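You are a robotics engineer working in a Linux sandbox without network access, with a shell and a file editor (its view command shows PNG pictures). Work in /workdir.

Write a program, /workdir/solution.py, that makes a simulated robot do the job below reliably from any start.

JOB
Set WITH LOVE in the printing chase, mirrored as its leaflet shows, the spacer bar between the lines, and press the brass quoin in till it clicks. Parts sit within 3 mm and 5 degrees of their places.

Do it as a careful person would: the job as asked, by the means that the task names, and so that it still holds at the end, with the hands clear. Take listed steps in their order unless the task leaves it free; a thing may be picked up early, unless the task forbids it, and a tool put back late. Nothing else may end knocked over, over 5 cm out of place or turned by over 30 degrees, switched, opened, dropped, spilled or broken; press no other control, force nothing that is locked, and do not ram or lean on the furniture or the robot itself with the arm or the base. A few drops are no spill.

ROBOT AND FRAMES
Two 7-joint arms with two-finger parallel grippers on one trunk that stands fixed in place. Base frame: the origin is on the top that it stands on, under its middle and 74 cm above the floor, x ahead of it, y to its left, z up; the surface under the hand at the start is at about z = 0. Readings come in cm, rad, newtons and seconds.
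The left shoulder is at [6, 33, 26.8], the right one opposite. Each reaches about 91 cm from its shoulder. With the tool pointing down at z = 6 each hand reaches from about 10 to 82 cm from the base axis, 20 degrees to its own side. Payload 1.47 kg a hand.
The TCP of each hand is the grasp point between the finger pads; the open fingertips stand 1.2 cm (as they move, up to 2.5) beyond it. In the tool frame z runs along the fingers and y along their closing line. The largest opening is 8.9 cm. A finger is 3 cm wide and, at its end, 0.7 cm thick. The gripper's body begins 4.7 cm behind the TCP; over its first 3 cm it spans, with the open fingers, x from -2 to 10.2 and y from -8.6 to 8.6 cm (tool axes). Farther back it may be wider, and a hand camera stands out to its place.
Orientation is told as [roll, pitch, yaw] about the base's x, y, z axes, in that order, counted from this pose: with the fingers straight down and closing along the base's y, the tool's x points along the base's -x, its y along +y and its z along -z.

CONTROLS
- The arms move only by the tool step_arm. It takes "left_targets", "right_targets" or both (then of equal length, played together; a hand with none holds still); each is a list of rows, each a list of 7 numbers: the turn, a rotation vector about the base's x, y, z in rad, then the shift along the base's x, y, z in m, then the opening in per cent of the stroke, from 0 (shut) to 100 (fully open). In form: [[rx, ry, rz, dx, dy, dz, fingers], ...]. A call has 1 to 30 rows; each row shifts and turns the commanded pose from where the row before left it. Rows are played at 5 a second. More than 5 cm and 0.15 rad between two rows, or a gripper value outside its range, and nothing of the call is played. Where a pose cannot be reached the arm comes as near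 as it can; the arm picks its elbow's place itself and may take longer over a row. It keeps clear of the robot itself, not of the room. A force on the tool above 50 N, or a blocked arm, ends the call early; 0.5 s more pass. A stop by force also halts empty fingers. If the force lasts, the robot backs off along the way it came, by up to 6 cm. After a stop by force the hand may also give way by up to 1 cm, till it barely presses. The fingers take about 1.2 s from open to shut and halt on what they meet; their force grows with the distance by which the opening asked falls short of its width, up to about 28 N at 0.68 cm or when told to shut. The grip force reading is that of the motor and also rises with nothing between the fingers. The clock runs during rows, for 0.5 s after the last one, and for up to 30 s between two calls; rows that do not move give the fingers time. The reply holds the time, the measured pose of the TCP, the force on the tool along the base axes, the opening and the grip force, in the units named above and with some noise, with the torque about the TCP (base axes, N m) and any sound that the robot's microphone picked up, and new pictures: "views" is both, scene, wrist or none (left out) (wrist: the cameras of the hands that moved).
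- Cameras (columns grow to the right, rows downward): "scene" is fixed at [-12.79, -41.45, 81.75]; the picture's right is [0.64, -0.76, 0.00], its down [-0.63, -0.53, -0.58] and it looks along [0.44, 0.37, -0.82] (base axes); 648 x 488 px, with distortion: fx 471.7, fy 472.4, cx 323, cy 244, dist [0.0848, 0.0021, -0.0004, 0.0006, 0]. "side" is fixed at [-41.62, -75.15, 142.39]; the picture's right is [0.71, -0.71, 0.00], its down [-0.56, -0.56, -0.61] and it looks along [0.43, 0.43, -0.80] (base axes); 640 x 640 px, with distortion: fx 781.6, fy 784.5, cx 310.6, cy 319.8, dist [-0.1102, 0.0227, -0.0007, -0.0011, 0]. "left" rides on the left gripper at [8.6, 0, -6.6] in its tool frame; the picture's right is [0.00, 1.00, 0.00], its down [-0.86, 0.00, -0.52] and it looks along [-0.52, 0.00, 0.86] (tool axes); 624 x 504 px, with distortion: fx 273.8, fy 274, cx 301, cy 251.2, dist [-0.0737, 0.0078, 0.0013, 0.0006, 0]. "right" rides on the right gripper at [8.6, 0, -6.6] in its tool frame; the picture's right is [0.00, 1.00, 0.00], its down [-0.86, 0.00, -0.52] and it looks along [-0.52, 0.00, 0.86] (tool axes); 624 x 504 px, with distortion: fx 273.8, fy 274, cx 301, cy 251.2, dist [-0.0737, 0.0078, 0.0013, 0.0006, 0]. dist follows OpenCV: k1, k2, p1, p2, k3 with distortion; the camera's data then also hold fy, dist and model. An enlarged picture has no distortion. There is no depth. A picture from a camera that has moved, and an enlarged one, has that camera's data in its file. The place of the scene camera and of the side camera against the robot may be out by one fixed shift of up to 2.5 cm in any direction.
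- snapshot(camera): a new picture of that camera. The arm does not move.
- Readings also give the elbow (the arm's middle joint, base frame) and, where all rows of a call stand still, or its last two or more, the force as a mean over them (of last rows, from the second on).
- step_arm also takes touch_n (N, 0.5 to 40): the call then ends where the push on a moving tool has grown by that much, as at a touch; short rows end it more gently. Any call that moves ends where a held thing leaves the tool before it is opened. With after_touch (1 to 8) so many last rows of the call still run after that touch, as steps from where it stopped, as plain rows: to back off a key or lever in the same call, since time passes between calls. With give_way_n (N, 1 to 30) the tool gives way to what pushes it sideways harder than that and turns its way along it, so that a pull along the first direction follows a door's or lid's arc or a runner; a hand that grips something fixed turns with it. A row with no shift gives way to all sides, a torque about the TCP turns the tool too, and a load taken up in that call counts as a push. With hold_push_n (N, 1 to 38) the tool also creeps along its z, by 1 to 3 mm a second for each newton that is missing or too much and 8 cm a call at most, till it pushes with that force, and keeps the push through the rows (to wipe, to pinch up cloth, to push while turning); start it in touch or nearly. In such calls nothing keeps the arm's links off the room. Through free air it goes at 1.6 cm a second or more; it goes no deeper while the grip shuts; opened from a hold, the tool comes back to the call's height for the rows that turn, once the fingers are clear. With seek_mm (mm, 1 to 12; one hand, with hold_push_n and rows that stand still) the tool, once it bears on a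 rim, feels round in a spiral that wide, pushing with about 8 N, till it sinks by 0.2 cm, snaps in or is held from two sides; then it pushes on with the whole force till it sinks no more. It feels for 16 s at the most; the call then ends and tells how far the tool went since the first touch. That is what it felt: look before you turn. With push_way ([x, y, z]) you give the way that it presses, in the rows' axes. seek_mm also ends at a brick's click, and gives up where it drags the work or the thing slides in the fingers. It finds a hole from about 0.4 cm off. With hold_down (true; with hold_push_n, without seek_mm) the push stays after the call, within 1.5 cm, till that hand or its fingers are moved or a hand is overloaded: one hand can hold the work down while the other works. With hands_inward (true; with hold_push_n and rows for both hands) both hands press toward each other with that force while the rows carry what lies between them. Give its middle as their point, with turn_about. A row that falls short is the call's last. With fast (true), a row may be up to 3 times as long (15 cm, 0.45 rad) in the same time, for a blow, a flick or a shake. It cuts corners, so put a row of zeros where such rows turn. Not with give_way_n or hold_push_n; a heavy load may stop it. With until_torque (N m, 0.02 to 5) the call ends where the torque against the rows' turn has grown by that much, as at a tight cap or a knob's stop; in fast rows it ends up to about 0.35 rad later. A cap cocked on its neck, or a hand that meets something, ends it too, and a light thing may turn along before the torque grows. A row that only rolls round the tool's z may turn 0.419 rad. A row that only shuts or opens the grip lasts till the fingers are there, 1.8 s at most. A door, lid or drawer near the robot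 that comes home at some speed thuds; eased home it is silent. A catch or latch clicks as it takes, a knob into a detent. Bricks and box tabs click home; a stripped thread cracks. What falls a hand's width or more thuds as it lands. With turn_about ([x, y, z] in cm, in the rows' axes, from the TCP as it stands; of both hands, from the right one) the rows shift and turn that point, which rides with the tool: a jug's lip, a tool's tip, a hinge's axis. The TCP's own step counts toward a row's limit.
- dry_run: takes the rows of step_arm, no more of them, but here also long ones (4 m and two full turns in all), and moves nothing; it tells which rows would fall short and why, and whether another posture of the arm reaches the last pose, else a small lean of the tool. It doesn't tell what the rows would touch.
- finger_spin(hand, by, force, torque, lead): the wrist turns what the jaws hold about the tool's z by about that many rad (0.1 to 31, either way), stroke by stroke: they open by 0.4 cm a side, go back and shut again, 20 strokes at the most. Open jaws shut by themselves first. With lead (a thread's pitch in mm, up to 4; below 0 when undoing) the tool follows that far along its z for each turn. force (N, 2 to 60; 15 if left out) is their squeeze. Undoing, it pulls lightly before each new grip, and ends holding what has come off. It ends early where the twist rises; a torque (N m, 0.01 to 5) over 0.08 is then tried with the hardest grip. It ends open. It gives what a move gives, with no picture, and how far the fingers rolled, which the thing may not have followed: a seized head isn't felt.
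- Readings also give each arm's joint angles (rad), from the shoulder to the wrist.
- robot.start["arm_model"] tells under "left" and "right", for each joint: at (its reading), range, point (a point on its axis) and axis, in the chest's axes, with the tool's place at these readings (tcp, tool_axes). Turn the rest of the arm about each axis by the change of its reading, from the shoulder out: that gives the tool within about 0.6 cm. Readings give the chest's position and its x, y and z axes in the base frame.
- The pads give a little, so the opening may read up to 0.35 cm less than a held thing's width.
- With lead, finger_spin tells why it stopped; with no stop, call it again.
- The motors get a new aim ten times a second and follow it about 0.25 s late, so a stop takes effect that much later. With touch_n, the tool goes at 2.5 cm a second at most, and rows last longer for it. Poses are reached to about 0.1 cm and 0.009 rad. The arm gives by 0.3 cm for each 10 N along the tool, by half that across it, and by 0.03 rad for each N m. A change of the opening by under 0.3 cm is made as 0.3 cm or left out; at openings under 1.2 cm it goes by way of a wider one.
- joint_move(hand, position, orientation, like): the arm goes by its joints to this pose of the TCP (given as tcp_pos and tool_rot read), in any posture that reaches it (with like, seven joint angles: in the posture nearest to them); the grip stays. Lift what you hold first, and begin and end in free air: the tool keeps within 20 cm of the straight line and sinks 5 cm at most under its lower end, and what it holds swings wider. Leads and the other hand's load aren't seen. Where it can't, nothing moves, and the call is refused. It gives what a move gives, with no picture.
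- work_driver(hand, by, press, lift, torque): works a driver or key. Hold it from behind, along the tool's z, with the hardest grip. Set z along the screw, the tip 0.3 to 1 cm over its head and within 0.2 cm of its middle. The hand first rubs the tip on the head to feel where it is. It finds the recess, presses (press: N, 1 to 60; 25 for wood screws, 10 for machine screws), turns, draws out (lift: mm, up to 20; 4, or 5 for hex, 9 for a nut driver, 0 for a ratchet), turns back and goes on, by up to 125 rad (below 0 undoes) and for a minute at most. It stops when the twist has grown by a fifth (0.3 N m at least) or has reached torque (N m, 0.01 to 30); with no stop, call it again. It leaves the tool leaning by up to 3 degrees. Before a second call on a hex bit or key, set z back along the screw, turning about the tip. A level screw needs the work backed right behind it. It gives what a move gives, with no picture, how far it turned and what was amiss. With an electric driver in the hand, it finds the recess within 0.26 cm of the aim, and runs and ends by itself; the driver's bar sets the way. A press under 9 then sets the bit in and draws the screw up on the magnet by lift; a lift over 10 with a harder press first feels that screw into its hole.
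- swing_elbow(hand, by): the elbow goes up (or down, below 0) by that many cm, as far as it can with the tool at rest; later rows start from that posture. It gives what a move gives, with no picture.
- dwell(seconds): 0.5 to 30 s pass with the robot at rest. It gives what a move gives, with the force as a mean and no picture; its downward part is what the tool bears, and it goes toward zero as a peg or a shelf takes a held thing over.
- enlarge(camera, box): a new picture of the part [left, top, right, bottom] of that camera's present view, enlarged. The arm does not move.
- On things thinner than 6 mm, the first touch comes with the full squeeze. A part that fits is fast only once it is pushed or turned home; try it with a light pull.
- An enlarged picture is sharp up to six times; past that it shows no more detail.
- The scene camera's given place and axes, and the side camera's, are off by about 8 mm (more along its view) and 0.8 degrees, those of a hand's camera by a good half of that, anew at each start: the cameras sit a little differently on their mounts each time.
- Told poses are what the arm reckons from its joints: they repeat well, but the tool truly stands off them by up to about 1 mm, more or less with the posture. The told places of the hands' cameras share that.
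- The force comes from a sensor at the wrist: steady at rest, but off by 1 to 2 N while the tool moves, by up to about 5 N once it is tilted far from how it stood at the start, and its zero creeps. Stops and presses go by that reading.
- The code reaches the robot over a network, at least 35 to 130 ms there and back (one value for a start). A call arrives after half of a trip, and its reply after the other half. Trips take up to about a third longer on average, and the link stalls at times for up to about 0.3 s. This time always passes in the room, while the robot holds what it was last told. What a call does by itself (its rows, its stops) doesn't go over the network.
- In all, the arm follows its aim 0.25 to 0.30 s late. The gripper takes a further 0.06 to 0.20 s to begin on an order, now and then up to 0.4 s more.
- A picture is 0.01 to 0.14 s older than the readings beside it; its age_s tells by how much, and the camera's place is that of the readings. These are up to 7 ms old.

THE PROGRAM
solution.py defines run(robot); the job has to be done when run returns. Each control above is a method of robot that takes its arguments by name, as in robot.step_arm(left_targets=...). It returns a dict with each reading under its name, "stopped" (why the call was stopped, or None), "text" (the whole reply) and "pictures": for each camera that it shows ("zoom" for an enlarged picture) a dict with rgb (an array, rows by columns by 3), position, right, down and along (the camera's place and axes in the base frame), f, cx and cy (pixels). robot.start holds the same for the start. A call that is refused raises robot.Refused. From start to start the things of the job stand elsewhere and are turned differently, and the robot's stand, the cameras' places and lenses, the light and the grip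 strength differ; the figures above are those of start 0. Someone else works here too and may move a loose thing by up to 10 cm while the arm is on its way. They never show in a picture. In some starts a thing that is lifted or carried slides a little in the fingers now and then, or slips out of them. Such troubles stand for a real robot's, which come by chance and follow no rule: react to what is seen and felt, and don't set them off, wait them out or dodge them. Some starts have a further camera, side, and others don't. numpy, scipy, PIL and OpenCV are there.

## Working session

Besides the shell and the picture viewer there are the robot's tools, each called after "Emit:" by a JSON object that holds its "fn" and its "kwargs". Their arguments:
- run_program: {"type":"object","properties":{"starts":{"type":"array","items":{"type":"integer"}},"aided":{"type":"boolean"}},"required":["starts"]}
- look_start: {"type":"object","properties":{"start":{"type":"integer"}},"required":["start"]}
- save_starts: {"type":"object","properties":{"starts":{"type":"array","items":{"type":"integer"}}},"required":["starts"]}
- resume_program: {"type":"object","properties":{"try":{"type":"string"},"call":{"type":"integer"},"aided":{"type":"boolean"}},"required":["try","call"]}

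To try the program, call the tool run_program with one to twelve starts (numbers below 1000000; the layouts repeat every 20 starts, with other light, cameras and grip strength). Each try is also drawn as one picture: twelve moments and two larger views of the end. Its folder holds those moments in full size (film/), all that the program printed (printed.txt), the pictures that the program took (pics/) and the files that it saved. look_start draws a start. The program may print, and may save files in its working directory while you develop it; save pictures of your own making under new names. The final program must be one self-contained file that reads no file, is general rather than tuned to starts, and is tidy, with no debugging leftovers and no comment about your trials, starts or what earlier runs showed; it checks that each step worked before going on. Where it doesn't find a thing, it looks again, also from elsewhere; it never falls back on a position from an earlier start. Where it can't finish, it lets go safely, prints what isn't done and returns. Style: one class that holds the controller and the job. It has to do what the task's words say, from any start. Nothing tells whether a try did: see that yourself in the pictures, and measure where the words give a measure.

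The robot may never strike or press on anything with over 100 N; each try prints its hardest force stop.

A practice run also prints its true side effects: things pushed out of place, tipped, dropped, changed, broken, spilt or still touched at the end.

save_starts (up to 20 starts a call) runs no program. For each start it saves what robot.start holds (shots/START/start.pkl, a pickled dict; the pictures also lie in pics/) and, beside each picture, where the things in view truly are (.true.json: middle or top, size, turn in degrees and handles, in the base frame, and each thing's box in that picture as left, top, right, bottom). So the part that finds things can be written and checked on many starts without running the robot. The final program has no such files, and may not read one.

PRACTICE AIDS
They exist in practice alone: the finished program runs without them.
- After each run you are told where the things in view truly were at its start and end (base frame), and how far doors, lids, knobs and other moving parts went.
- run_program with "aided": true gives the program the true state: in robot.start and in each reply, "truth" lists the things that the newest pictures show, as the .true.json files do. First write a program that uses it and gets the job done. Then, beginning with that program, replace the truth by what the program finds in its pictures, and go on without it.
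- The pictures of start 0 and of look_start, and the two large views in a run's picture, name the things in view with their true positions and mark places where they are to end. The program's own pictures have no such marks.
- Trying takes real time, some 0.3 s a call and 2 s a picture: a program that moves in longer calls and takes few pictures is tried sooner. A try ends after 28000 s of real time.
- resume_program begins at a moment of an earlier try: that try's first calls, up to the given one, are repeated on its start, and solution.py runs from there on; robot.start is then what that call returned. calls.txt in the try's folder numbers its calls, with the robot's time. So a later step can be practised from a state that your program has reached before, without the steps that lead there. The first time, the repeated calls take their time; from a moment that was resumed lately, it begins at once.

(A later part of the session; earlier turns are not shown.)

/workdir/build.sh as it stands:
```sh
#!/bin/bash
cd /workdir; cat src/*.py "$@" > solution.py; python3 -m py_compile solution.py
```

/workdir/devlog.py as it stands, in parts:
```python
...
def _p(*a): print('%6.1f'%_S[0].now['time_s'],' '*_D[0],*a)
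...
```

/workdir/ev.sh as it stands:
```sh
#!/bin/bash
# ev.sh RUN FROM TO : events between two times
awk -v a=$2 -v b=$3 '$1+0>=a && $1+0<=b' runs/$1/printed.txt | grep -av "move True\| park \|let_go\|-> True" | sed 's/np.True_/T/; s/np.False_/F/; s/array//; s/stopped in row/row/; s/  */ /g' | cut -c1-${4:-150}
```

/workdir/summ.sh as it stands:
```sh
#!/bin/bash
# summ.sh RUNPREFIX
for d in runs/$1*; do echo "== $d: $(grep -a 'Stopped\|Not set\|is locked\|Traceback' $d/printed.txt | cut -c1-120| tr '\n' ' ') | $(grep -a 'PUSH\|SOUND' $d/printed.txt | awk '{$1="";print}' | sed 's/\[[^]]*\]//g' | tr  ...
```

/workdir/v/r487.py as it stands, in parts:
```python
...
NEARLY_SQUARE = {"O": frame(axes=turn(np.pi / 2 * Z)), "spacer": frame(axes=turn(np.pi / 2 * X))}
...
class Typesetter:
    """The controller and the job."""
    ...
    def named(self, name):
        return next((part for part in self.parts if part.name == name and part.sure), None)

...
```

```bash
cd /workdir; ./summ.sh 036 | cut -c1-150; ./ev.sh 036_start482 1750 1790 130 | grep -av "recheck #[0-9]* [A-Za-z]* off\|DRY\|chase #" | head; cat > devflip.py <<'E'

# ---- stress test: misjudges the O by a quarter turn
_prep=Typesetter.prepare
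def _flipping(self):
    _prep(self)
    o=self.named('O')
    if o: o.pose=o.pose@NEARLY_SQUARE['O']; _p('FLIP')
Typesetter.prepare=_flipping
E
./build.sh devlog.py devflip.py
```

```text
== runs/036_start482: WITH LOVE is set and the quoin is locked.  |  PUSH 15   snap;
   adv: quoin quoin quoin   set_in False: 0 overlook: 3 lost: 1 left: 1
1752.2 advance quoin
1752.2 survey [35.05 22.82 1.77] 24 6 0.70
1762.7 note #1 <quoin [35.04 25.14 1.6 ] yaw -0.3 tilt 0.0> share 1.00
1762.7 plan <quoin [35.04 25.14 1.6 ] yaw -0.3 tilt 0.0> (left, <aim3 open 8.9 gap 0.52 grip [-1.17 0. 1.84]>, [25.12 8.46 2.32] y
1777.2 held #4 True (T, ([ 0.24, -0. , 0.2 , -0.01, 1.6 , 0.03])) open 7.88
1777.2 set_in left [0. 0. 0.] yaw 0.0 tilt 0.0
1781.0 move False row 12 (left hand): the held thing left the tool; the com at [-10.97 1.05 8.58] miss [ 1.05 4.19 1.04 -0.42 -0.8
1781.0 travel failed left [25.14 9.78 7.56] yaw -89.9 tilt 1.7
1781.0 held #4 False None open 6.84
1781.0 advance quoin
```

Emit:
{"fn": "run_program", "kwargs": {"starts": [804,811], "aided": true}}

```text
start 804: the program ran to its end; ended at 926 s after 730 calls; force stops 0; side effects: none; picture: runs/037_start804/film.png
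truly, at the start (base frame, cm): wooden w letter middle [33.8, 28.2, 1.8], turned -57.0 degrees; wooden i letter middle [47.9, 3.8, 1.2], turned 136.0 degrees; wooden t letter middle [45.2, -21.6, 1.5], turned 137.0 degrees; wooden h letter middle [38.7, 40.9, 1.2], turned 63.0 degrees; wooden l letter middle [13.8, -24.5, 1.2], turned 107.0 degrees; wooden o letter middle [18.8, 21.8, 1.5], turned -171.0 degrees; wooden v letter middle [22.8, -9.9, 1.8], turned 1.0 degrees; wooden e letter middle [45.8, 11.2, 1.5], turned -59.0 degrees; brown spacer bar middle [40.0, -19.0, 1.3], turned -90.0 degrees; brass spring quoin middle [41.7, 24.0, 1.3], turned -167.0 degrees; iron printing chase middle [30.0, 3.0, 1.5], turned -90.0 degrees; type project board middle [32.0, 3.0, 0.3], turned -90.0 degrees; greeting leaflet middle [61.5, -0.1, 13.3], turned -90.0 degrees; wooden u letter middle [25.0, -19.3, 1.8], turned -88.0 degrees; wooden y letter middle [25.0, 32.1, 1.8], turned -89.0 degrees
truly, at the end (base frame, cm): wooden w letter middle [32.5, -1.2, 2.5], turned -90.0 degrees; wooden i letter middle [32.5, 1.5, 2.5], turned 90.0 degrees; wooden t letter middle [32.5, 3.5, 2.5], turned -90.0 degrees; wooden h letter middle [32.5, 6.2, 2.5], turned -90.0 degrees; wooden l letter middle [27.7, -2.0, 2.5], turned -90.0 degrees; wooden o letter middle [27.7, 0.6, 2.5], turned -90.0 degrees; wooden v letter middle [27.6, 3.6, 2.5], turned -90.0 degrees; wooden e letter middle [27.6, 6.4, 2.5], turned -90.0 degrees; brown spacer bar middle [30.1, 2.2, 2.0], turned -90.0 degrees; brass spring quoin middle [30.0, 8.4, 2.3], turned 89.0 degrees; tea towel middle [39.5, -68.6, 1.6], its own corners [[37.0, -61.3, 0.1], [26.7, -70.9, 0.1], [51.2, -73.9, 0.4], [44.3,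 -57.0, 0.2]], 28% lying open; wooden y letter middle [25.0, 32.1, 1.8], turned -89.0 degrees; sealed card blank case middle [59.0, 76.0, 4.7], turned -93.0 degrees; wooden u letter middle [25.0, -19.3, 1.8], turned -88.0 degrees

start 811: the program ran to its end; ended at 832 s after 621 calls; force stops 0; side effects: none; picture: runs/037_start811/film.png
truly, at the start (base frame, cm): wooden w letter middle [29.3, 29.5, 1.8], turned 38.0 degrees; wooden i letter middle [40.4, 14.9, 1.8], turned -20.0 degrees; wooden t letter middle [31.9, -2.4, 1.8], turned -64.0 degrees; wooden h letter middle [21.5, 35.3, 1.8], turned -110.0 degrees; wooden l letter middle [28.8, -14.4, 1.8], turned 143.0 degrees; wooden o letter middle [18.7, 21.3, 1.5], turned -166.0 degrees; wooden v letter middle [33.1, -20.4, 1.7], turned -55.0 degrees; wooden e letter middle [44.8, 26.2, 1.6], turned -173.0 degrees; brown spacer bar middle [40.0, -9.0, 1.3], turned -90.0 degrees; brass spring quoin middle [40.0, 35.0, 1.6], turned 0.0 degrees; greeting leaflet middle [58.6, 4.6, 13.3], turned -90.0 degrees; iron printing chase middle [30.0, 13.0, 1.5], turned -90.0 degrees; type project board middle [32.0, 13.0, 0.3], turned -90.0 degrees; wooden u letter middle [25.0, -9.3, 1.8], turned -88.0 degrees; wooden y letter middle [25.0, 42.1, 1.8], turned -89.0 degrees
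truly, at the end (base frame, cm): wooden w letter middle [32.5, 8.8, 2.5], turned -90.0 degrees; wooden i letter middle [32.5, 11.5, 2.5], turned -90.0 degrees; wooden t letter middle [32.5, 13.5, 2.5], turned -90.0 degrees; wooden h letter middle [32.5, 16.2, 2.5], turned -90.0 degrees; wooden l letter middle [27.6, 8.0, 2.5], turned -90.0 degrees; wooden o letter middle [27.6, 10.6, 2.5], turned 90.0 degrees; wooden v letter middle [27.7, 13.6, 2.5], turned -90.0 degrees; wooden e letter middle [27.7, 16.4, 2.5], turned -90.0 degrees; brown spacer bar middle [30.1, 12.2, 2.0], turned -90.0 degrees; brass spring quoin middle [30.0, 18.4, 2.3], turned -90.0 degrees; tea towel middle [39.5, -58.6, 1.6], its own corners [[37.0, -51.3, 0.1], [26.7, -60.9, 0.1], [51.2, -63.9, 0.4], [44.3, -47.0, 0.2]], 28% lying open; wooden y letter middle [25.0, 42.1, 1.8], turned -89.0 degrees; sealed card blank case middle [59.0, 86.0, 4.7], turned -93.0 degrees
```

```bash
cd /workdir; uptime; ps aux --sort=-%cpu | head -4 | cut -c1-160; ./summ.sh 037 | cut -c1-150; grep -ah "FLIP\|plan <O\|note.*<O\|cpu " runs/037*/printed.txt | cut -c1-120; ./build.sh; grep -n -i "debug\|devlog\|start [0-9]\|truth\|open(" solution.py | head; cp -r src src_v26; cp solution.py v/solution_final26.py
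```

```text
 13:41:04 up 18:47,  0 users,  load average: 0.17, 0.23, 0.19
USER       PID %CPU %MEM    VSZ   RSS TTY      STAT START   TIME COMMAND
root     11093  0.5  0.0      0     0 ?        I    13:09   0:09 [kdamond.0]
root         1  0.4  0.3  63924 12792 ?        S<Ll Dec25   5:30 /process_api --firecracker-init --addr 0.0.0.0:2024 --max-ws-buffer-size 32768 --block-local-co
== runs/037_start804: WITH LOVE is set and the quoin is locked.  |  PUSH 15   snap;
   adv: W I T H spacer spacer L L O O O V E quoin quoin quoin   set_in False: 0 overlook: 3 lost: 1 left: 0
== runs/037_start811: WITH LOVE is set and the quoin is locked.  |  PUSH 15   snap;
   adv: W I T H spacer spacer L O O O O V E E quoin   set_in False: 0 overlook: 3 lost: 1 left: 0
  61.8   note #16 <O [18.73 21.7   1.41] yaw -171.2 tilt 12.8> share 0.88
 135.4  FLIP
 514.6   plan <O [18.8  21.59  1.38] yaw -81.8 tilt 13.2> (left, <aim0 open 4.7 gap 0.56 grip [0.   0.65 2.34]>, [33.01 
 551.9   plan <O [18.77 21.57  1.51] yaw 7.8 tilt 12.7> (left, <aim0 open 4.8 gap 0.62 grip [0.81 0.   2.21]>, [33.01 21
 598.0   plan <O [32.98 21.97  1.76] yaw 90.3 tilt 0.0> (left, <aim3 open 4.8 gap 0.80 grip [ 0.32 -0.    2.84]>, [27.57
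cpu 170 views 206
  61.1   note #14 <O [18.57 21.27  1.31] yaw 14.8 tilt 11.3> share 0.90
 145.4  FLIP
 431.1   plan <O [18.56 21.33  1.42] yaw 104.0 tilt 12.2> (left, <aim0 open 4.7 gap 0.60 grip [ 0.   -0.65  2.34]>, [32.
 463.3   plan <O [18.59 21.22  1.45] yaw -166.1 tilt 11.4> (left, <aim0 open 4.8 gap 0.62 grip [-0.65  0.    2.33]>, [32
 506.5     note #119 <O? [32.84 32.91  2.13] yaw -159.9 tilt 90.0> share 1.00
 521.9    note #127 <O [32.88 32.97  2.13] yaw -99.3 tilt 90.0> share 1.00
 521.9   plan <O [32.88 32.97  2.13] yaw -99.3 tilt 90.0> (left, <aim2 open 4.8 gap 0.54 grip [-1.82  0.    1.69]>, [32.
 557.7   plan <O [32.8  41.18  1.77] yaw -90.1 tilt 0.0> (left, <aim3 open 4.8 gap 0.80 grip [ 0.32 -0.    2.84]>, [27.6
cpu 140 views 208
```

```bash
cd /workdir && ls && cmp solution.py v/solution_final26.py && wc -l solution.py && python -c "import ast;ast.parse(open('solution.py').read());print('ok')"
```

```text
__pycache__
ba.py
build.sh
cal.pkl
cal0_left.pkl
cal0_right.pkl
dev_collect.py
devdrop.py
devflip.py
devlog.py
devmap.py
devshift.py
devstop.py
devtb.py
edit.py
ev.sh
fitchase.py
geo.py
kin.py
mkresume.py
mont.py
off.py
p1.py
pics
replay.py
runs
shots
show.py
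solution.py
src
src_v23
src_v24
src_v25
src_v26
start0
summ.sh
sv.py
t1.py
t10.py
t11.py
t12.py
t13.py
t14.py
t15.py
t16.py
t17.py
t18.py
t19.py
t2.py
t20.py
t21.py
t22.py
t23.py
t24.py
t25.py
t26.py
t27.py
t3.py
t4.py
t5.py
t6.py
t7.py
t8.py
t9.py
v
1764 solution.py
ok
```

Emit:
{"fn": "run_program", "kwargs": {"starts": [900,902,905,907,909]}}

```text
start 900: the program ran to its end; ended at 752 s after 560 calls; force stops 0; side effects: none; picture: runs/038_start900/film.png
truly, at the start (base frame, cm): wooden w letter middle [32.3, 29.5, 1.8], turned -99.0 degrees; wooden i letter middle [35.4, -4.1, 1.8], turned 27.0 degrees; wooden t letter middle [14.6, -10.9, 1.7], turned 157.0 degrees; wooden h letter middle [38.9, 24.5, 1.8], turned -11.0 degrees; wooden l letter middle [14.6, -24.0, 1.7], turned 129.0 degrees; wooden o letter middle [14.4, -0.5, 1.7], turned 130.0 degrees; wooden v letter middle [38.7, -25.4, 1.8], turned -89.0 degrees; wooden e letter middle [41.2, 12.7, 1.2], turned -95.0 degrees; brown spacer bar middle [35.0, -24.0, 1.3], turned -90.0 degrees; brass spring quoin middle [35.0, 20.0, 1.6], turned 0.0 degrees; greeting leaflet middle [55.7, 1.3, 13.3], turned -87.0 degrees; wooden u letter middle [20.0, -24.3, 1.8], turned -88.0 degrees; type project board middle [27.0, -2.0, 0.3], turned -90.0 degrees; iron printing chase middle [25.0, -2.0, 1.5], turned -90.0 degrees
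truly, at the end (base frame, cm): wooden w letter middle [27.5, -6.2, 2.5], turned -90.0 degrees; wooden i letter middle [27.5, -3.5, 2.5], turned 90.0 degrees; wooden t letter middle [27.5, -1.5, 2.5], turned -90.0 degrees; wooden h letter middle [27.5, 1.2, 2.5], turned -90.0 degrees; wooden l letter middle [22.6, -7.0, 2.5], turned -90.0 degrees; wooden o letter middle [22.6, -4.4, 2.5], turned 90.0 degrees; wooden v letter middle [22.6, -1.4, 2.5], turned -90.0 degrees; wooden e letter middle [22.7, 1.4, 2.5], turned -90.0 degrees; brown spacer bar middle [25.1, -2.8, 2.0], turned -90.0 degrees; brass spring quoin middle [25.0, 3.4, 2.3], turned -89.0 degrees; tea towel middle [34.5, -73.6, 1.6], its own corners [[32.0, -66.3, 0.1], [21.7, -75.9, 0.1], [46.2, -78.9, 0.4], [39.3, -62.0, 0.2]], 28% lying open; sealed card blank case middle [54.0, 71.0, 4.7], turned -93.0 degrees; wooden y letter middle [20.0, 27.1, 1.8], turned -89.0 degrees; wooden u letter middle [20.0, -24.3, 1.8], turned -88.0 degrees
WITH LOVE is set and the quoin is locked.

start 902: the program ran to its end; ended at 779 s after 577 calls; force stops 0; side effects: none; picture: runs/038_start902/film.png
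truly, at the start (base frame, cm): wooden w letter middle [26.0, 27.0, 1.8], turned -51.0 degrees; wooden i letter middle [36.5, -9.6, 1.8], turned 102.0 degrees; wooden t letter middle [20.0, -12.5, 1.8], turned -86.0 degrees; wooden h letter middle [29.1, 35.8, 1.8], turned 45.0 degrees; wooden l letter middle [17.8, -28.4, 1.8], turned -22.0 degrees; wooden o letter middle [15.8, 17.6, 1.8], turned 140.0 degrees; wooden v letter middle [26.9, -26.2, 1.8], turned 100.0 degrees; wooden e letter middle [39.8, 13.9, 1.6], turned -105.0 degrees; brown spacer bar middle [35.0, -19.0, 1.3], turned -90.0 degrees; brass spring quoin middle [35.0, 25.0, 1.6], turned 0.0 degrees; greeting leaflet middle [53.9, -3.5, 13.3], turned -92.0 degrees; type project board middle [27.0, 3.0, 0.3], turned -90.0 degrees; iron printing chase middle [25.0, 3.0, 1.5], turned -90.0 degrees; tea towel middle [34.5, -68.6, 1.6], its own corners [[32.0, -61.3, 0.1], [21.7, -70.9, 0.1], [46.2, -73.9, 0.4], [39.3, -57.0, 0.2]], 28% lying open; wooden u letter middle [20.0, -19.3, 1.8], turned -88.0 degrees; wooden y letter middle [20.0, 32.1, 1.8], turned -89.0 degrees
truly, at the end (base frame, cm): wooden w letter middle [27.5, -1.2, 2.5], turned -90.0 degrees; wooden i letter middle [27.5, 1.5, 2.5], turned 90.0 degrees; wooden t letter middle [27.4, 3.5, 2.5], turned -90.0 degrees; wooden h letter middle [27.4, 6.2, 2.5], turned -90.0 degrees; wooden l letter middle [22.7, -2.1, 2.5], turned -90.0 degrees; wooden o letter middle [22.6, 0.6, 2.5], turned -90.0 degrees; wooden v letter middle [22.6, 3.6, 2.5], turned -90.0 degrees; wooden e letter middle [22.6, 6.3, 2.5], turned -90.0 degrees; brown spacer bar middle [25.0, 2.2, 2.0], turned -90.0 degrees; brass spring quoin middle [25.0, 8.4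, 2.3], turned -90.0 degrees; tea towel middle [34.5, -68.6, 1.6], its own corners [[32.0, -61.3, 0.1], [21.7, -70.9, 0.1], [46.2, -73.9, 0.4], [39.3, -57.0, 0.2]], 28% lying open; wooden y letter middle [20.0, 32.1, 1.8], turned -89.0 degrees; wooden u letter middle [20.0, -19.3, 1.8], turned -88.0 degrees
WITH LOVE is set and the quoin is locked.

start 905: the program ran to its end; ended at 801 s after 610 calls; force stops 0; side effects: none; picture: runs/038_start905/film.png
truly, at the start (base frame, cm): wooden w letter middle [38.3, 39.4, 1.2], turned 173.0 degrees; wooden i letter middle [32.5, -15.9, 1.8], turned -92.0 degrees; wooden t letter middle [31.9, -9.4, 1.8], turned -54.0 degrees; wooden h letter middle [25.0, 25.3, 1.8], turned -87.0 degrees; wooden l letter middle [4.3, -17.6, 1.2], turned -26.0 degrees; wooden o letter middle [16.5, 20.8, 1.2], turned -73.0 degrees; wooden v letter middle [29.7, -27.2, 1.8], turned 172.0 degrees; wooden e letter middle [40.9, 14.2, 1.8], turned -20.0 degrees; brown spacer bar middle [40.0, -19.0, 1.3], turned -90.0 degrees; brass spring quoin middle [40.0, 25.0, 1.6], turned 0.0 degrees; greeting leaflet middle [59.6, 6.8, 13.3], turned -84.0 degrees; iron printing chase middle [30.0, 3.0, 1.5], turned -90.0 degrees; type project board middle [32.0, 3.0, 0.3], turned -90.0 degrees; wooden u letter middle [25.0, -19.3, 1.8], turned -88.0 degrees; wooden y letter middle [25.0, 32.1, 1.8], turned -89.0 degrees
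truly, at the end (base frame, cm): wooden w letter middle [32.5, -1.2, 2.5], turned -90.0 degrees; wooden i letter middle [32.5, 1.5, 2.5], turned -90.0 degrees; wooden t letter middle [32.5, 3.5, 2.5], turned -90.0 degrees; wooden h letter middle [32.5, 6.2, 2.5], turned -90.0 degrees; wooden l letter middle [27.6, -2.0, 2.5], turned -90.0 degrees; wooden o letter middle [27.6, 0.6, 2.5], turned -90.0 degrees; wooden v letter middle [27.7, 3.6, 2.5], turned -90.0 degrees; wooden e letter middle [27.7, 6.4, 2.5], turned -90.0 degrees; brown spacer bar middle [30.1, 2.2, 2.0], turned -90.0 degrees; brass spring quoin middle [30.0, 8.4, 2.3], turned -90.0 degrees; tea towel middle [39.5, -68.6, 1.6], its own corners [[37.0, -61.3, 0.1], [26.7, -70.9, 0.1], [51.2, -73.9, 0.4], [44.3, -57.0, 0.2]], 28% lying open; wooden y letter middle [25.0, 32.1, 1.8], turned -89.0 degrees; sealed card blank case middle [59.0, 76.0, 4.7], turned -93.0 degrees; wooden u letter middle [25.0, -19.3, 1.8], turned -88.0 degrees
WITH LOVE is set and the quoin is locked.

start 907: the program ran to its end; ended at 888 s after 600 calls; force stops 0; side effects: none; picture: runs/038_start907/film.png
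truly, at the start (base frame, cm): wooden w letter middle [33.6, 34.5, 1.8], turned 115.0 degrees; wooden i letter middle [45.8, -15.0, 1.2], turned -64.0 degrees; wooden t letter middle [28.5, -34.0, 1.2], turned -53.0 degrees; wooden h letter middle [23.4, 23.9, 1.8], turned -163.0 degrees; wooden o letter middle [16.7, 7.7, 1.2], turned -117.0 degrees; wooden v letter middle [33.2, -25.0, 1.8], turned 4.0 degrees; wooden e letter middle [46.2, 16.6, 1.3], turned -3.0 degrees; brown spacer bar middle [40.0, -19.0, 1.3], turned -90.0 degrees; brass spring quoin middle [40.0, 25.0, 1.6], turned 0.0 degrees; greeting leaflet middle [59.2, 0.6, 13.3], turned -89.0 degrees; type project board middle [32.0, 3.0, 0.3], turned -90.0 degrees; iron printing chase middle [30.0, 3.0, 1.5], turned -90.0 degrees; wooden u letter middle [25.0, -19.3, 1.8], turned -88.0 degrees
truly, at the end (base frame, cm): wooden w letter middle [32.5, -1.2, 2.5], turned -90.0 degrees; wooden i letter middle [32.5, 1.5, 2.5], turned -90.0 degrees; wooden t letter middle [32.5, 3.5, 2.5], turned -90.0 degrees; wooden h letter middle [32.5, 6.2, 2.5], turned -90.0 degrees; wooden l letter middle [27.7, -2.0, 2.5], turned -90.0 degrees; wooden o letter middle [27.6, 0.6, 2.5], turned -90.0 degrees; wooden v letter middle [27.6, 3.6, 2.5], turned -90.0 degrees; wooden e letter middle [27.6, 6.4, 2.5], turned -90.0 degrees; brown spacer bar middle [30.1, 2.2, 2.0], turned -90.0 degrees; brass spring quoin middle [30.0, 8.4, 2.3], turned -91.0 degrees; tea towel middle [39.5, -68.6, 1.6], its own corners [[37.0, -61.3, 0.1], [26.7, -70.9, 0.1], [51.2, -73.9, 0.4], [44.3, -57.0, 0.2]], 28% lying open; wooden y letter middle [25.0, 32.1, 1.8], turned -89.0 degrees; sealed card blank case middle [59.0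, 76.0, 4.7], turned -93.0 degrees; wooden u letter middle [25.0, -19.3, 1.8], turned -88.0 degrees
WITH LOVE is set and the quoin is locked.

start 909: the program ran to its end; ended at 803 s after 600 calls; force stops 0; side effects: none; picture: runs/038_start909/film.png
truly, at the start (base frame, cm): wooden w letter middle [40.8, 33.7, 1.8], turned 158.0 degrees; wooden i letter middle [43.5, 11.7, 1.8], turned 29.0 degrees; wooden t letter middle [19.1, -6.6, 1.6], turned -164.0 degrees; wooden h letter middle [31.4, 35.6, 1.8], turned 96.0 degrees; wooden l letter middle [19.6, -28.7, 1.7], turned 39.0 degrees; wooden o letter middle [16.8, 14.0, 1.2], turned 115.0 degrees; wooden v letter middle [30.6, -9.8, 1.8], turned 158.0 degrees; wooden e letter middle [37.8, 16.0, 1.8], turned 28.0 degrees; brown spacer bar middle [40.0, -19.0, 1.3], turned -90.0 degrees; brass spring quoin middle [40.0, 25.0, 1.6], turned 0.0 degrees; iron printing chase middle [30.0, 3.0, 1.5], turned -90.0 degrees; greeting leaflet middle [59.5, 0.7, 13.3], turned -91.0 degrees; type project board middle [32.0, 3.0, 0.3], turned -90.0 degrees; wooden u letter middle [25.0, -19.3, 1.8], turned -88.0 degrees; wooden y letter middle [25.0, 32.1, 1.8], turned -89.0 degrees
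truly, at the end (base frame, cm): wooden w letter middle [32.5, -1.2, 2.5], turned -90.0 degrees; wooden i letter middle [32.5, 1.5, 2.5], turned -90.0 degrees; wooden t letter middle [32.5, 3.5, 2.5], turned -90.0 degrees; wooden h letter middle [32.5, 6.2, 2.5], turned -90.0 degrees; wooden l letter middle [27.6, -2.0, 2.5], turned -90.0 degrees; wooden o letter middle [27.6, 0.6, 2.5], turned 90.0 degrees; wooden v letter middle [27.6, 3.6, 2.5], turned -90.0 degrees; wooden e letter middle [27.6, 6.4, 2.5], turned -90.0 degrees; brown spacer bar middle [30.1, 2.2, 2.0], turned -90.0 degrees; brass spring quoin middle [30.0, 8.4, 2.3], turned -90.0 degrees; tea towel middle [39.5, -68.6, 1.6], its own corners [[37.0, -61.3, 0.1], [26.7, -70.9, 0.1], [51.2, -73.9, 0.4], [44.3, -57.0, 0.2]], 28% lying open; wooden y letter middle [25.0, 32.1, 1.8], turned -89.0 degrees; sealed card blank case middle [59.0, 76.0, 4.7], turned -93.0 degrees; wooden u letter middle [25.0, -19.3, 1.8], turned -88.0 degrees
WITH LOVE is set and the quoin is locked.
```

Emit:
{"fn": "run_program", "kwargs": {"starts": [912,914,916,917,919]}}

```text
start 912: the program ran to its end; ended at 898 s after 640 calls; force stops 0; side effects: none; picture: runs/039_start912/film.png
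truly, at the start (base frame, cm): wooden w letter middle [37.2, 33.7, 1.8], turned 137.0 degrees; wooden i letter middle [33.1, -12.3, 1.8], turned 1.0 degrees; wooden t letter middle [19.6, -7.5, 1.7], turned -110.0 degrees; wooden h letter middle [22.3, 26.2, 1.8], turned 7.0 degrees; wooden l letter middle [7.3, -19.2, 1.2], turned 96.0 degrees; wooden o letter middle [16.8, 17.7, 1.2], turned -69.0 degrees; wooden v letter middle [36.9, -33.5, 1.2], turned 77.0 degrees; wooden e letter middle [44.9, -8.5, 1.6], turned 166.0 degrees; brown spacer bar middle [40.0, -19.0, 1.3], turned -90.0 degrees; brass spring quoin middle [40.0, 25.0, 1.6], turned 0.0 degrees; greeting leaflet middle [58.1, 6.0, 13.3], turned -89.0 degrees; iron printing chase middle [30.0, 3.0, 1.5], turned -90.0 degrees; wooden u letter middle [25.0, -19.3, 1.8], turned -88.0 degrees; type project board middle [32.0, 3.0, 0.3], turned -90.0 degrees; wooden y letter middle [25.0, 32.1, 1.8], turned -89.0 degrees
truly, at the end (base frame, cm): wooden w letter middle [32.5, -1.2, 2.5], turned -90.0 degrees; wooden i letter middle [32.5, 1.5, 2.5], turned 90.0 degrees; wooden t letter middle [32.5, 3.5, 2.5], turned -90.0 degrees; wooden h letter middle [32.5, 6.2, 2.5], turned -90.0 degrees; wooden l letter middle [27.7, -2.0, 2.5], turned -90.0 degrees; wooden o letter middle [27.7, 0.6, 2.5], turned -90.0 degrees; wooden v letter middle [27.7, 3.6, 2.5], turned -90.0 degrees; wooden e letter middle [27.7, 6.4, 2.5], turned -90.0 degrees; brown spacer bar middle [30.1, 2.2, 2.0], turned -90.0 degrees; brass spring quoin middle [30.0, 8.4, 2.3], turned -91.0 degrees; tea towel middle [39.5, -68.6, 1.6], its own corners [[37.0, -61.3, 0.1], [26.7, -70.9, 0.1], [51.2, -73.9, 0.4], [44.3, -57.0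, 0.2]], 28% lying open; wooden y letter middle [25.0, 32.1, 1.8], turned -89.0 degrees; sealed card blank case middle [59.0, 76.0, 4.7], turned -93.0 degrees; wooden u letter middle [25.0, -19.3, 1.8], turned -88.0 degrees
WITH LOVE is set and the quoin is locked.

start 914: the program ran to its end; ended at 790 s after 587 calls; force stops 0; side effects: none; picture: runs/039_start914/film.png
truly, at the start (base frame, cm): wooden w letter middle [19.2, 23.0, 1.6], turned -69.0 degrees; wooden i letter middle [40.0, -6.6, 1.8], turned -180.0 degrees; wooden t letter middle [41.1, -34.9, 1.2], turned 140.0 degrees; wooden h letter middle [30.1, 20.1, 1.8], turned -161.0 degrees; wooden l letter middle [21.0, -30.9, 1.6], turned -20.0 degrees; wooden o letter middle [14.4, -0.8, 1.2], turned -82.0 degrees; wooden v letter middle [40.8, -28.9, 1.8], turned -144.0 degrees; wooden e letter middle [36.3, 16.2, 1.8], turned -80.0 degrees; brown spacer bar middle [41.5, -20.1, 1.3], turned 16.0 degrees; brass spring quoin middle [40.0, 25.0, 1.6], turned 0.0 degrees; greeting leaflet middle [59.3, 4.6, 13.3], turned -93.0 degrees; iron printing chase middle [30.0, 3.0, 1.5], turned -90.0 degrees; type project board middle [32.0, 3.0, 0.3], turned -90.0 degrees; wooden u letter middle [25.0, -19.3, 1.8], turned -88.0 degrees; tea towel middle [39.5, -68.6, 1.6], its own corners [[37.0, -61.3, 0.1], [26.7, -70.9, 0.1], [51.2, -73.9, 0.4], [44.3, -57.0, 0.2]], 28% lying open
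truly, at the end (base frame, cm): wooden w letter middle [32.5, -1.2, 2.5], turned -90.0 degrees; wooden i letter middle [32.5, 1.5, 2.5], turned -90.0 degrees; wooden t letter middle [32.5, 3.5, 2.5], turned -90.0 degrees; wooden h letter middle [32.5, 6.2, 2.5], turned 90.0 degrees; wooden l letter middle [27.6, -2.0, 2.5], turned -90.0 degrees; wooden o letter middle [27.7, 0.6, 2.5], turned -90.0 degrees; wooden v letter middle [27.7, 3.6, 2.5], turned -90.0 degrees; wooden e letter middle [27.7, 6.4, 2.5], turned -90.0 degrees; brown spacer bar middle [30.1, 2.2, 2.0], turned 90.0 degrees; brass spring quoin middle [30.0, 8.4, 2.3], turned -90.0 degrees; tea towel middle [39.5, -68.6, 1.6], its own corners [[37.0, -61.3, 0.1], [26.7, -70.9, 0.1], [51.2, -73.9, 0.4], [44.3, -57.0, 0.2]], 28% lying open; wooden y letter middle [25.0, 32.1, 1.8], turned -89.0 degrees; sealed card blank case middle [59.0, 76.0, 4.7], turned -93.0 degrees; wooden u letter middle [25.0, -19.3, 1.8], turned -88.0 degrees
WITH LOVE is set and the quoin is locked.

start 916: the program ran to its end; ended at 812 s after 698 calls; force stops 0; side effects: none; picture: runs/039_start916/film.png
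truly, at the start (base frame, cm): wooden w letter middle [31.0, 39.3, 1.8], turned -75.0 degrees; wooden i letter middle [31.0, -11.0, 1.8], turned -161.0 degrees; wooden t letter middle [24.0, -20.2, 1.8], turned 79.0 degrees; wooden h letter middle [19.0, 29.0, 1.8], turned 90.0 degrees; wooden l letter middle [3.9, -21.8, 1.2], turned -67.0 degrees; wooden o letter middle [13.8, 11.9, 1.5], turned -83.0 degrees; wooden v letter middle [25.0, -15.4, 1.8], turned -176.0 degrees; wooden e letter middle [35.4, 4.1, 1.8], turned -113.0 degrees; brown spacer bar middle [35.0, -14.0, 1.3], turned -90.0 degrees; brass spring quoin middle [35.0, 30.0, 1.6], turned 0.0 degrees; greeting leaflet middle [53.0, 14.6, 13.3], turned -87.0 degrees; iron printing chase middle [25.0, 8.0, 1.5], turned -90.0 degrees; type project board middle [27.0, 8.0, 0.3], turned -90.0 degrees; wooden u letter middle [20.0, -14.3, 1.8], turned -88.0 degrees; tea towel middle [34.5, -63.6, 1.6], its own corners [[32.0, -56.3, 0.1], [21.7, -65.9, 0.1], [46.2, -68.9, 0.4], [39.3, -52.0, 0.2]], 28% lying open
truly, at the end (base frame, cm): wooden w letter middle [27.5, 3.8, 2.5], turned -90.0 degrees; wooden i letter middle [27.5, 6.5, 2.5], turned 90.0 degrees; wooden t letter middle [27.5, 8.5, 2.5], turned -90.0 degrees; wooden h letter middle [27.5, 11.2, 2.5], turned -90.0 degrees; wooden l letter middle [22.6, 2.9, 2.5], turned -90.0 degrees; wooden o letter middle [22.6, 5.6, 2.5], turned -90.0 degrees; wooden v letter middle [22.7, 8.6, 2.5], turned -90.0 degrees; wooden e letter middle [22.7, 11.3, 2.5], turned -90.0 degrees; brown spacer bar middle [25.1, 7.2, 2.0], turned -90.0 degrees; brass spring quoin middle [25.0, 13.4, 2.3], turned -90.0 degrees; tea towel middle [34.5, -63.6,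 1.6], its own corners [[32.0, -56.3, 0.1], [21.7, -65.9, 0.1], [46.2, -68.9, 0.4], [39.3, -52.0, 0.2]], 28% lying open; wooden y letter middle [20.0, 37.1, 1.8], turned -89.0 degrees; sealed card blank case middle [54.0, 81.0, 4.7], turned -93.0 degrees
WITH LOVE is set and the quoin is locked.

start 917: the program ran to its end; ended at 702 s after 528 calls; force stops 0; side effects: none; picture: runs/039_start917/film.png
truly, at the start (base frame, cm): wooden w letter middle [19.5, 22.3, 1.7], turned -11.0 degrees; wooden i letter middle [42.9, -8.2, 1.8], turned -90.0 degrees; wooden t letter middle [20.3, -4.0, 1.8], turned -170.0 degrees; wooden h letter middle [31.8, 33.9, 1.8], turned -5.0 degrees; wooden l letter middle [28.0, -29.0, 1.8], turned -155.0 degrees; wooden o letter middle [16.5, 4.2, 1.2], turned -78.0 degrees; wooden v letter middle [34.0, -31.2, 1.5], turned -89.0 degrees; wooden e letter middle [40.8, 5.6, 1.8], turned -78.0 degrees; brown spacer bar middle [41.4, -20.0, 1.3], turned -22.0 degrees; brass spring quoin middle [40.0, 25.0, 1.6], turned 0.0 degrees; greeting leaflet middle [57.3, 6.9, 13.3], turned -93.0 degrees; type project board middle [32.0, 3.0, 0.3], turned -90.0 degrees; iron printing chase middle [30.0, 3.0, 1.5], turned -90.0 degrees; tea towel middle [39.5, -68.6, 1.6], its own corners [[37.0, -61.3, 0.1], [26.7, -70.9, 0.1], [51.2, -73.9, 0.4], [44.3, -57.0, 0.2]], 28% lying open; wooden y letter middle [25.0, 32.1, 1.8], turned -89.0 degrees; wooden u letter middle [25.0, -19.3, 1.8], turned -88.0 degrees
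truly, at the end (base frame, cm): wooden w letter middle [32.5, -1.2, 2.5], turned -90.0 degrees; wooden i letter middle [32.5, 1.5, 2.5], turned -90.0 degrees; wooden t letter middle [32.5, 3.5, 2.5], turned -90.0 degrees; wooden h letter middle [32.5, 6.2, 2.5], turned 90.0 degrees; wooden l letter middle [27.6, -2.0, 2.5], turned -90.0 degrees; wooden o letter middle [27.6, 0.6, 2.5], turned -90.0 degrees; wooden v letter middle [27.6, 3.6, 2.5], turned -90.0 degrees; wooden e letter middle [27.7, 6.4, 2.5], turned -90.0 degrees; brown spacer bar middle [30.1, 2.2, 2.0], turned 90.0 degrees; brass spring quoin middle [30.0, 8.4, 2.3], turned -90.0 degrees; tea towel middle [39.5, -68.6, 1.6], its own corners [[37.0, -61.3, 0.1], [26.7, -70.9, 0.1], [51.2, -73.9, 0.4], [44.3, -57.0, 0.2]], 28% lying open; wooden y letter middle [25.0, 32.1, 1.8], turned -89.0 degrees; sealed card blank case middle [59.0, 76.0, 4.7], turned -93.0 degrees; wooden u letter middle [25.0, -19.3, 1.8], turned -88.0 degrees
WITH LOVE is set and the quoin is locked.

start 919: the program ran to its end; ended at 1044 s after 907 calls; force stops 0; side effects: none; picture: runs/039_start919/film.png
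truly, at the start (base frame, cm): wooden w letter middle [30.4, 18.0, 1.8], turned 75.0 degrees; wooden i letter middle [43.7, -23.7, 1.8], turned 161.0 degrees; wooden t letter middle [28.5, -38.9, 1.2], turned -62.0 degrees; wooden h letter middle [19.1, -9.7, 1.6], turned 15.0 degrees; wooden l letter middle [13.6, -25.4, 1.2], turned 21.0 degrees; wooden o letter middle [18.9, 9.3, 1.6], turned 54.0 degrees; wooden v letter middle [44.8, -32.2, 1.6], turned -58.0 degrees; wooden e letter middle [43.4, 4.2, 1.8], turned 25.0 degrees; brown spacer bar middle [38.4, -25.9, 1.3], turned -107.0 degrees; brass spring quoin middle [40.0, 20.0, 1.6], turned 0.0 degrees; greeting leaflet middle [60.9, 5.7, 13.3], turned -92.0 degrees; type project board middle [32.0, -2.0, 0.3], turned -90.0 degrees; iron printing chase middle [30.0, -2.0, 1.5], turned -90.0 degrees; wooden u letter middle [25.0, -24.3, 1.8], turned -88.0 degrees; tea towel middle [39.5, -73.6, 1.6], its own corners [[37.0, -66.3, 0.1], [26.7, -75.9, 0.1], [51.2, -78.9, 0.4], [44.3, -62.0, 0.2]], 28% lying open
truly, at the end (base frame, cm): wooden w letter middle [32.5, -6.2, 2.5], turned -90.0 degrees; wooden i letter middle [32.5, -3.5, 2.5], turned -90.0 degrees; wooden t letter middle [32.5, -1.5, 2.5], turned -90.0 degrees; wooden h letter middle [32.5, 1.2, 2.5], turned 90.0 degrees; wooden l letter middle [27.7, -7.0, 2.5], turned -90.0 degrees; wooden o letter middle [27.7, -4.4, 2.5], turned 90.0 degrees; wooden v letter middle [27.7, -1.4, 2.5], turned -90.0 degrees; wooden e letter middle [27.7, 1.4, 2.5], turned -90.0 degrees; brown spacer bar middle [30.1, -2.8, 2.0], turned -90.0 degrees; brass spring quoin middle [30.1, 3.4, 2.3], turned -91.0 degrees; tea towel middle [39.5, -73.6, 1.6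], its own corners [[37.0, -66.3, 0.1], [26.7, -75.9, 0.1], [51.2, -78.9, 0.4], [44.3, -62.0, 0.2]], 28% lying open; wooden y letter middle [25.0, 27.1, 1.8], turned -89.0 degrees; wooden u letter middle [25.0, -24.3, 1.8], turned -88.0 degrees
WITH LOVE is set and the quoin is locked.
```

View /workdir/runs/038_start907/film.png

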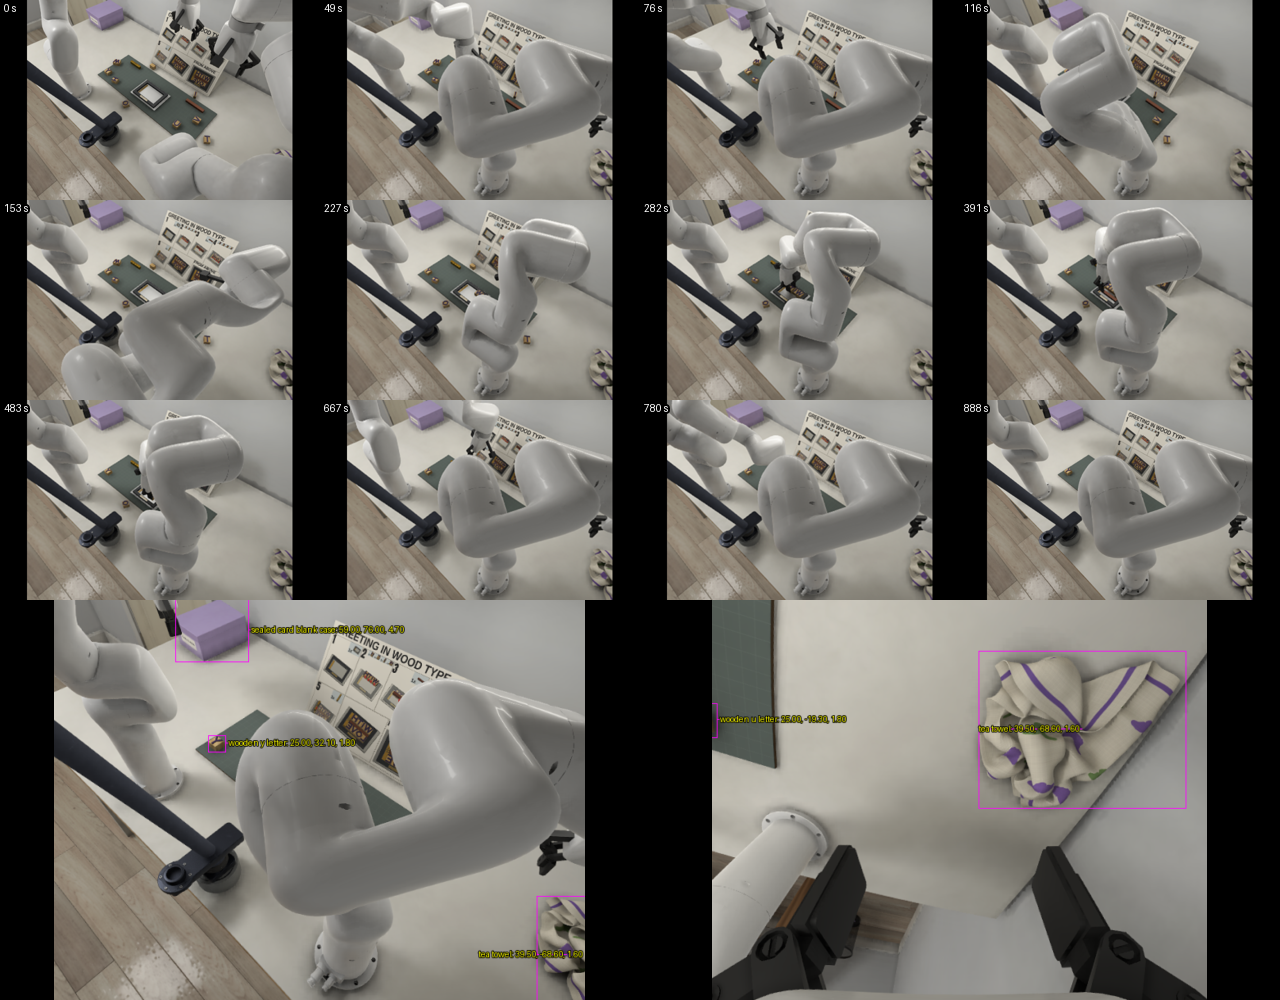

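```bash
cd /workdir && for d in runs/038_* runs/039_*; do echo "$d: $(ls $d | tr '\n' ' ') | $(ls $d/pics/*.png 2>/dev/null | wc -l) pics; last: $(ls $d/pics/*.png | tail -3 | xargs -n1 basename | tr '\n' ' ')"; done; head -5 runs/038_start907/calls.txt; cat runs/039_start919/printed.txt
```

```text
runs/038_start900: calls.txt film film.png pics printed.txt solution.py  | 215 pics; last: 601_zoom.png 602_zoom.png 603_zoom.png 
runs/038_start902: calls.txt film film.png pics printed.txt solution.py  | 189 pics; last: 621_zoom.png 622_zoom.png 623_zoom.png 
runs/038_start905: calls.txt film film.png pics printed.txt solution.py  | 224 pics; last: 654_zoom.png 655_zoom.png 656_zoom.png 
runs/038_start907: calls.txt film film.png pics printed.txt solution.py  | 202 pics; last: 647_zoom.png 648_zoom.png 649_zoom.png 
runs/038_start909: calls.txt film film.png pics printed.txt solution.py  | 216 pics; last: 645_zoom.png 646_zoom.png 647_zoom.png 
runs/039_start912: calls.txt film film.png pics printed.txt solution.py  | 226 pics; last: 688_zoom.png 689_zoom.png 690_zoom.png 
runs/039_start914: calls.txt film film.png pics printed.txt solution.py  | 196 pics; last: 632_zoom.png 633_zoom.png 634_zoom.png 
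runs/039_start916: calls.txt film film.png pics printed.txt solution.py  | 199 pics; last: 744_zoom.png 745_zoom.png 746_zoom.png 
runs/039_start917: calls.txt film film.png pics printed.txt solution.py  | 187 pics; last: 571_zoom.png 572_zoom.png 573_zoom.png 
runs/039_start919: calls.txt film film.png pics printed.txt solution.py  | 282 pics; last: 957_zoom.png 958_zoom.png 959_zoom.png 
1 1.4 s step_arm
2 6.8 s step_arm
3 8.8 s joint_move
4 10.1 s step_arm
5 16.3 s step_arm
WITH LOVE is set and the quoin is locked.
```

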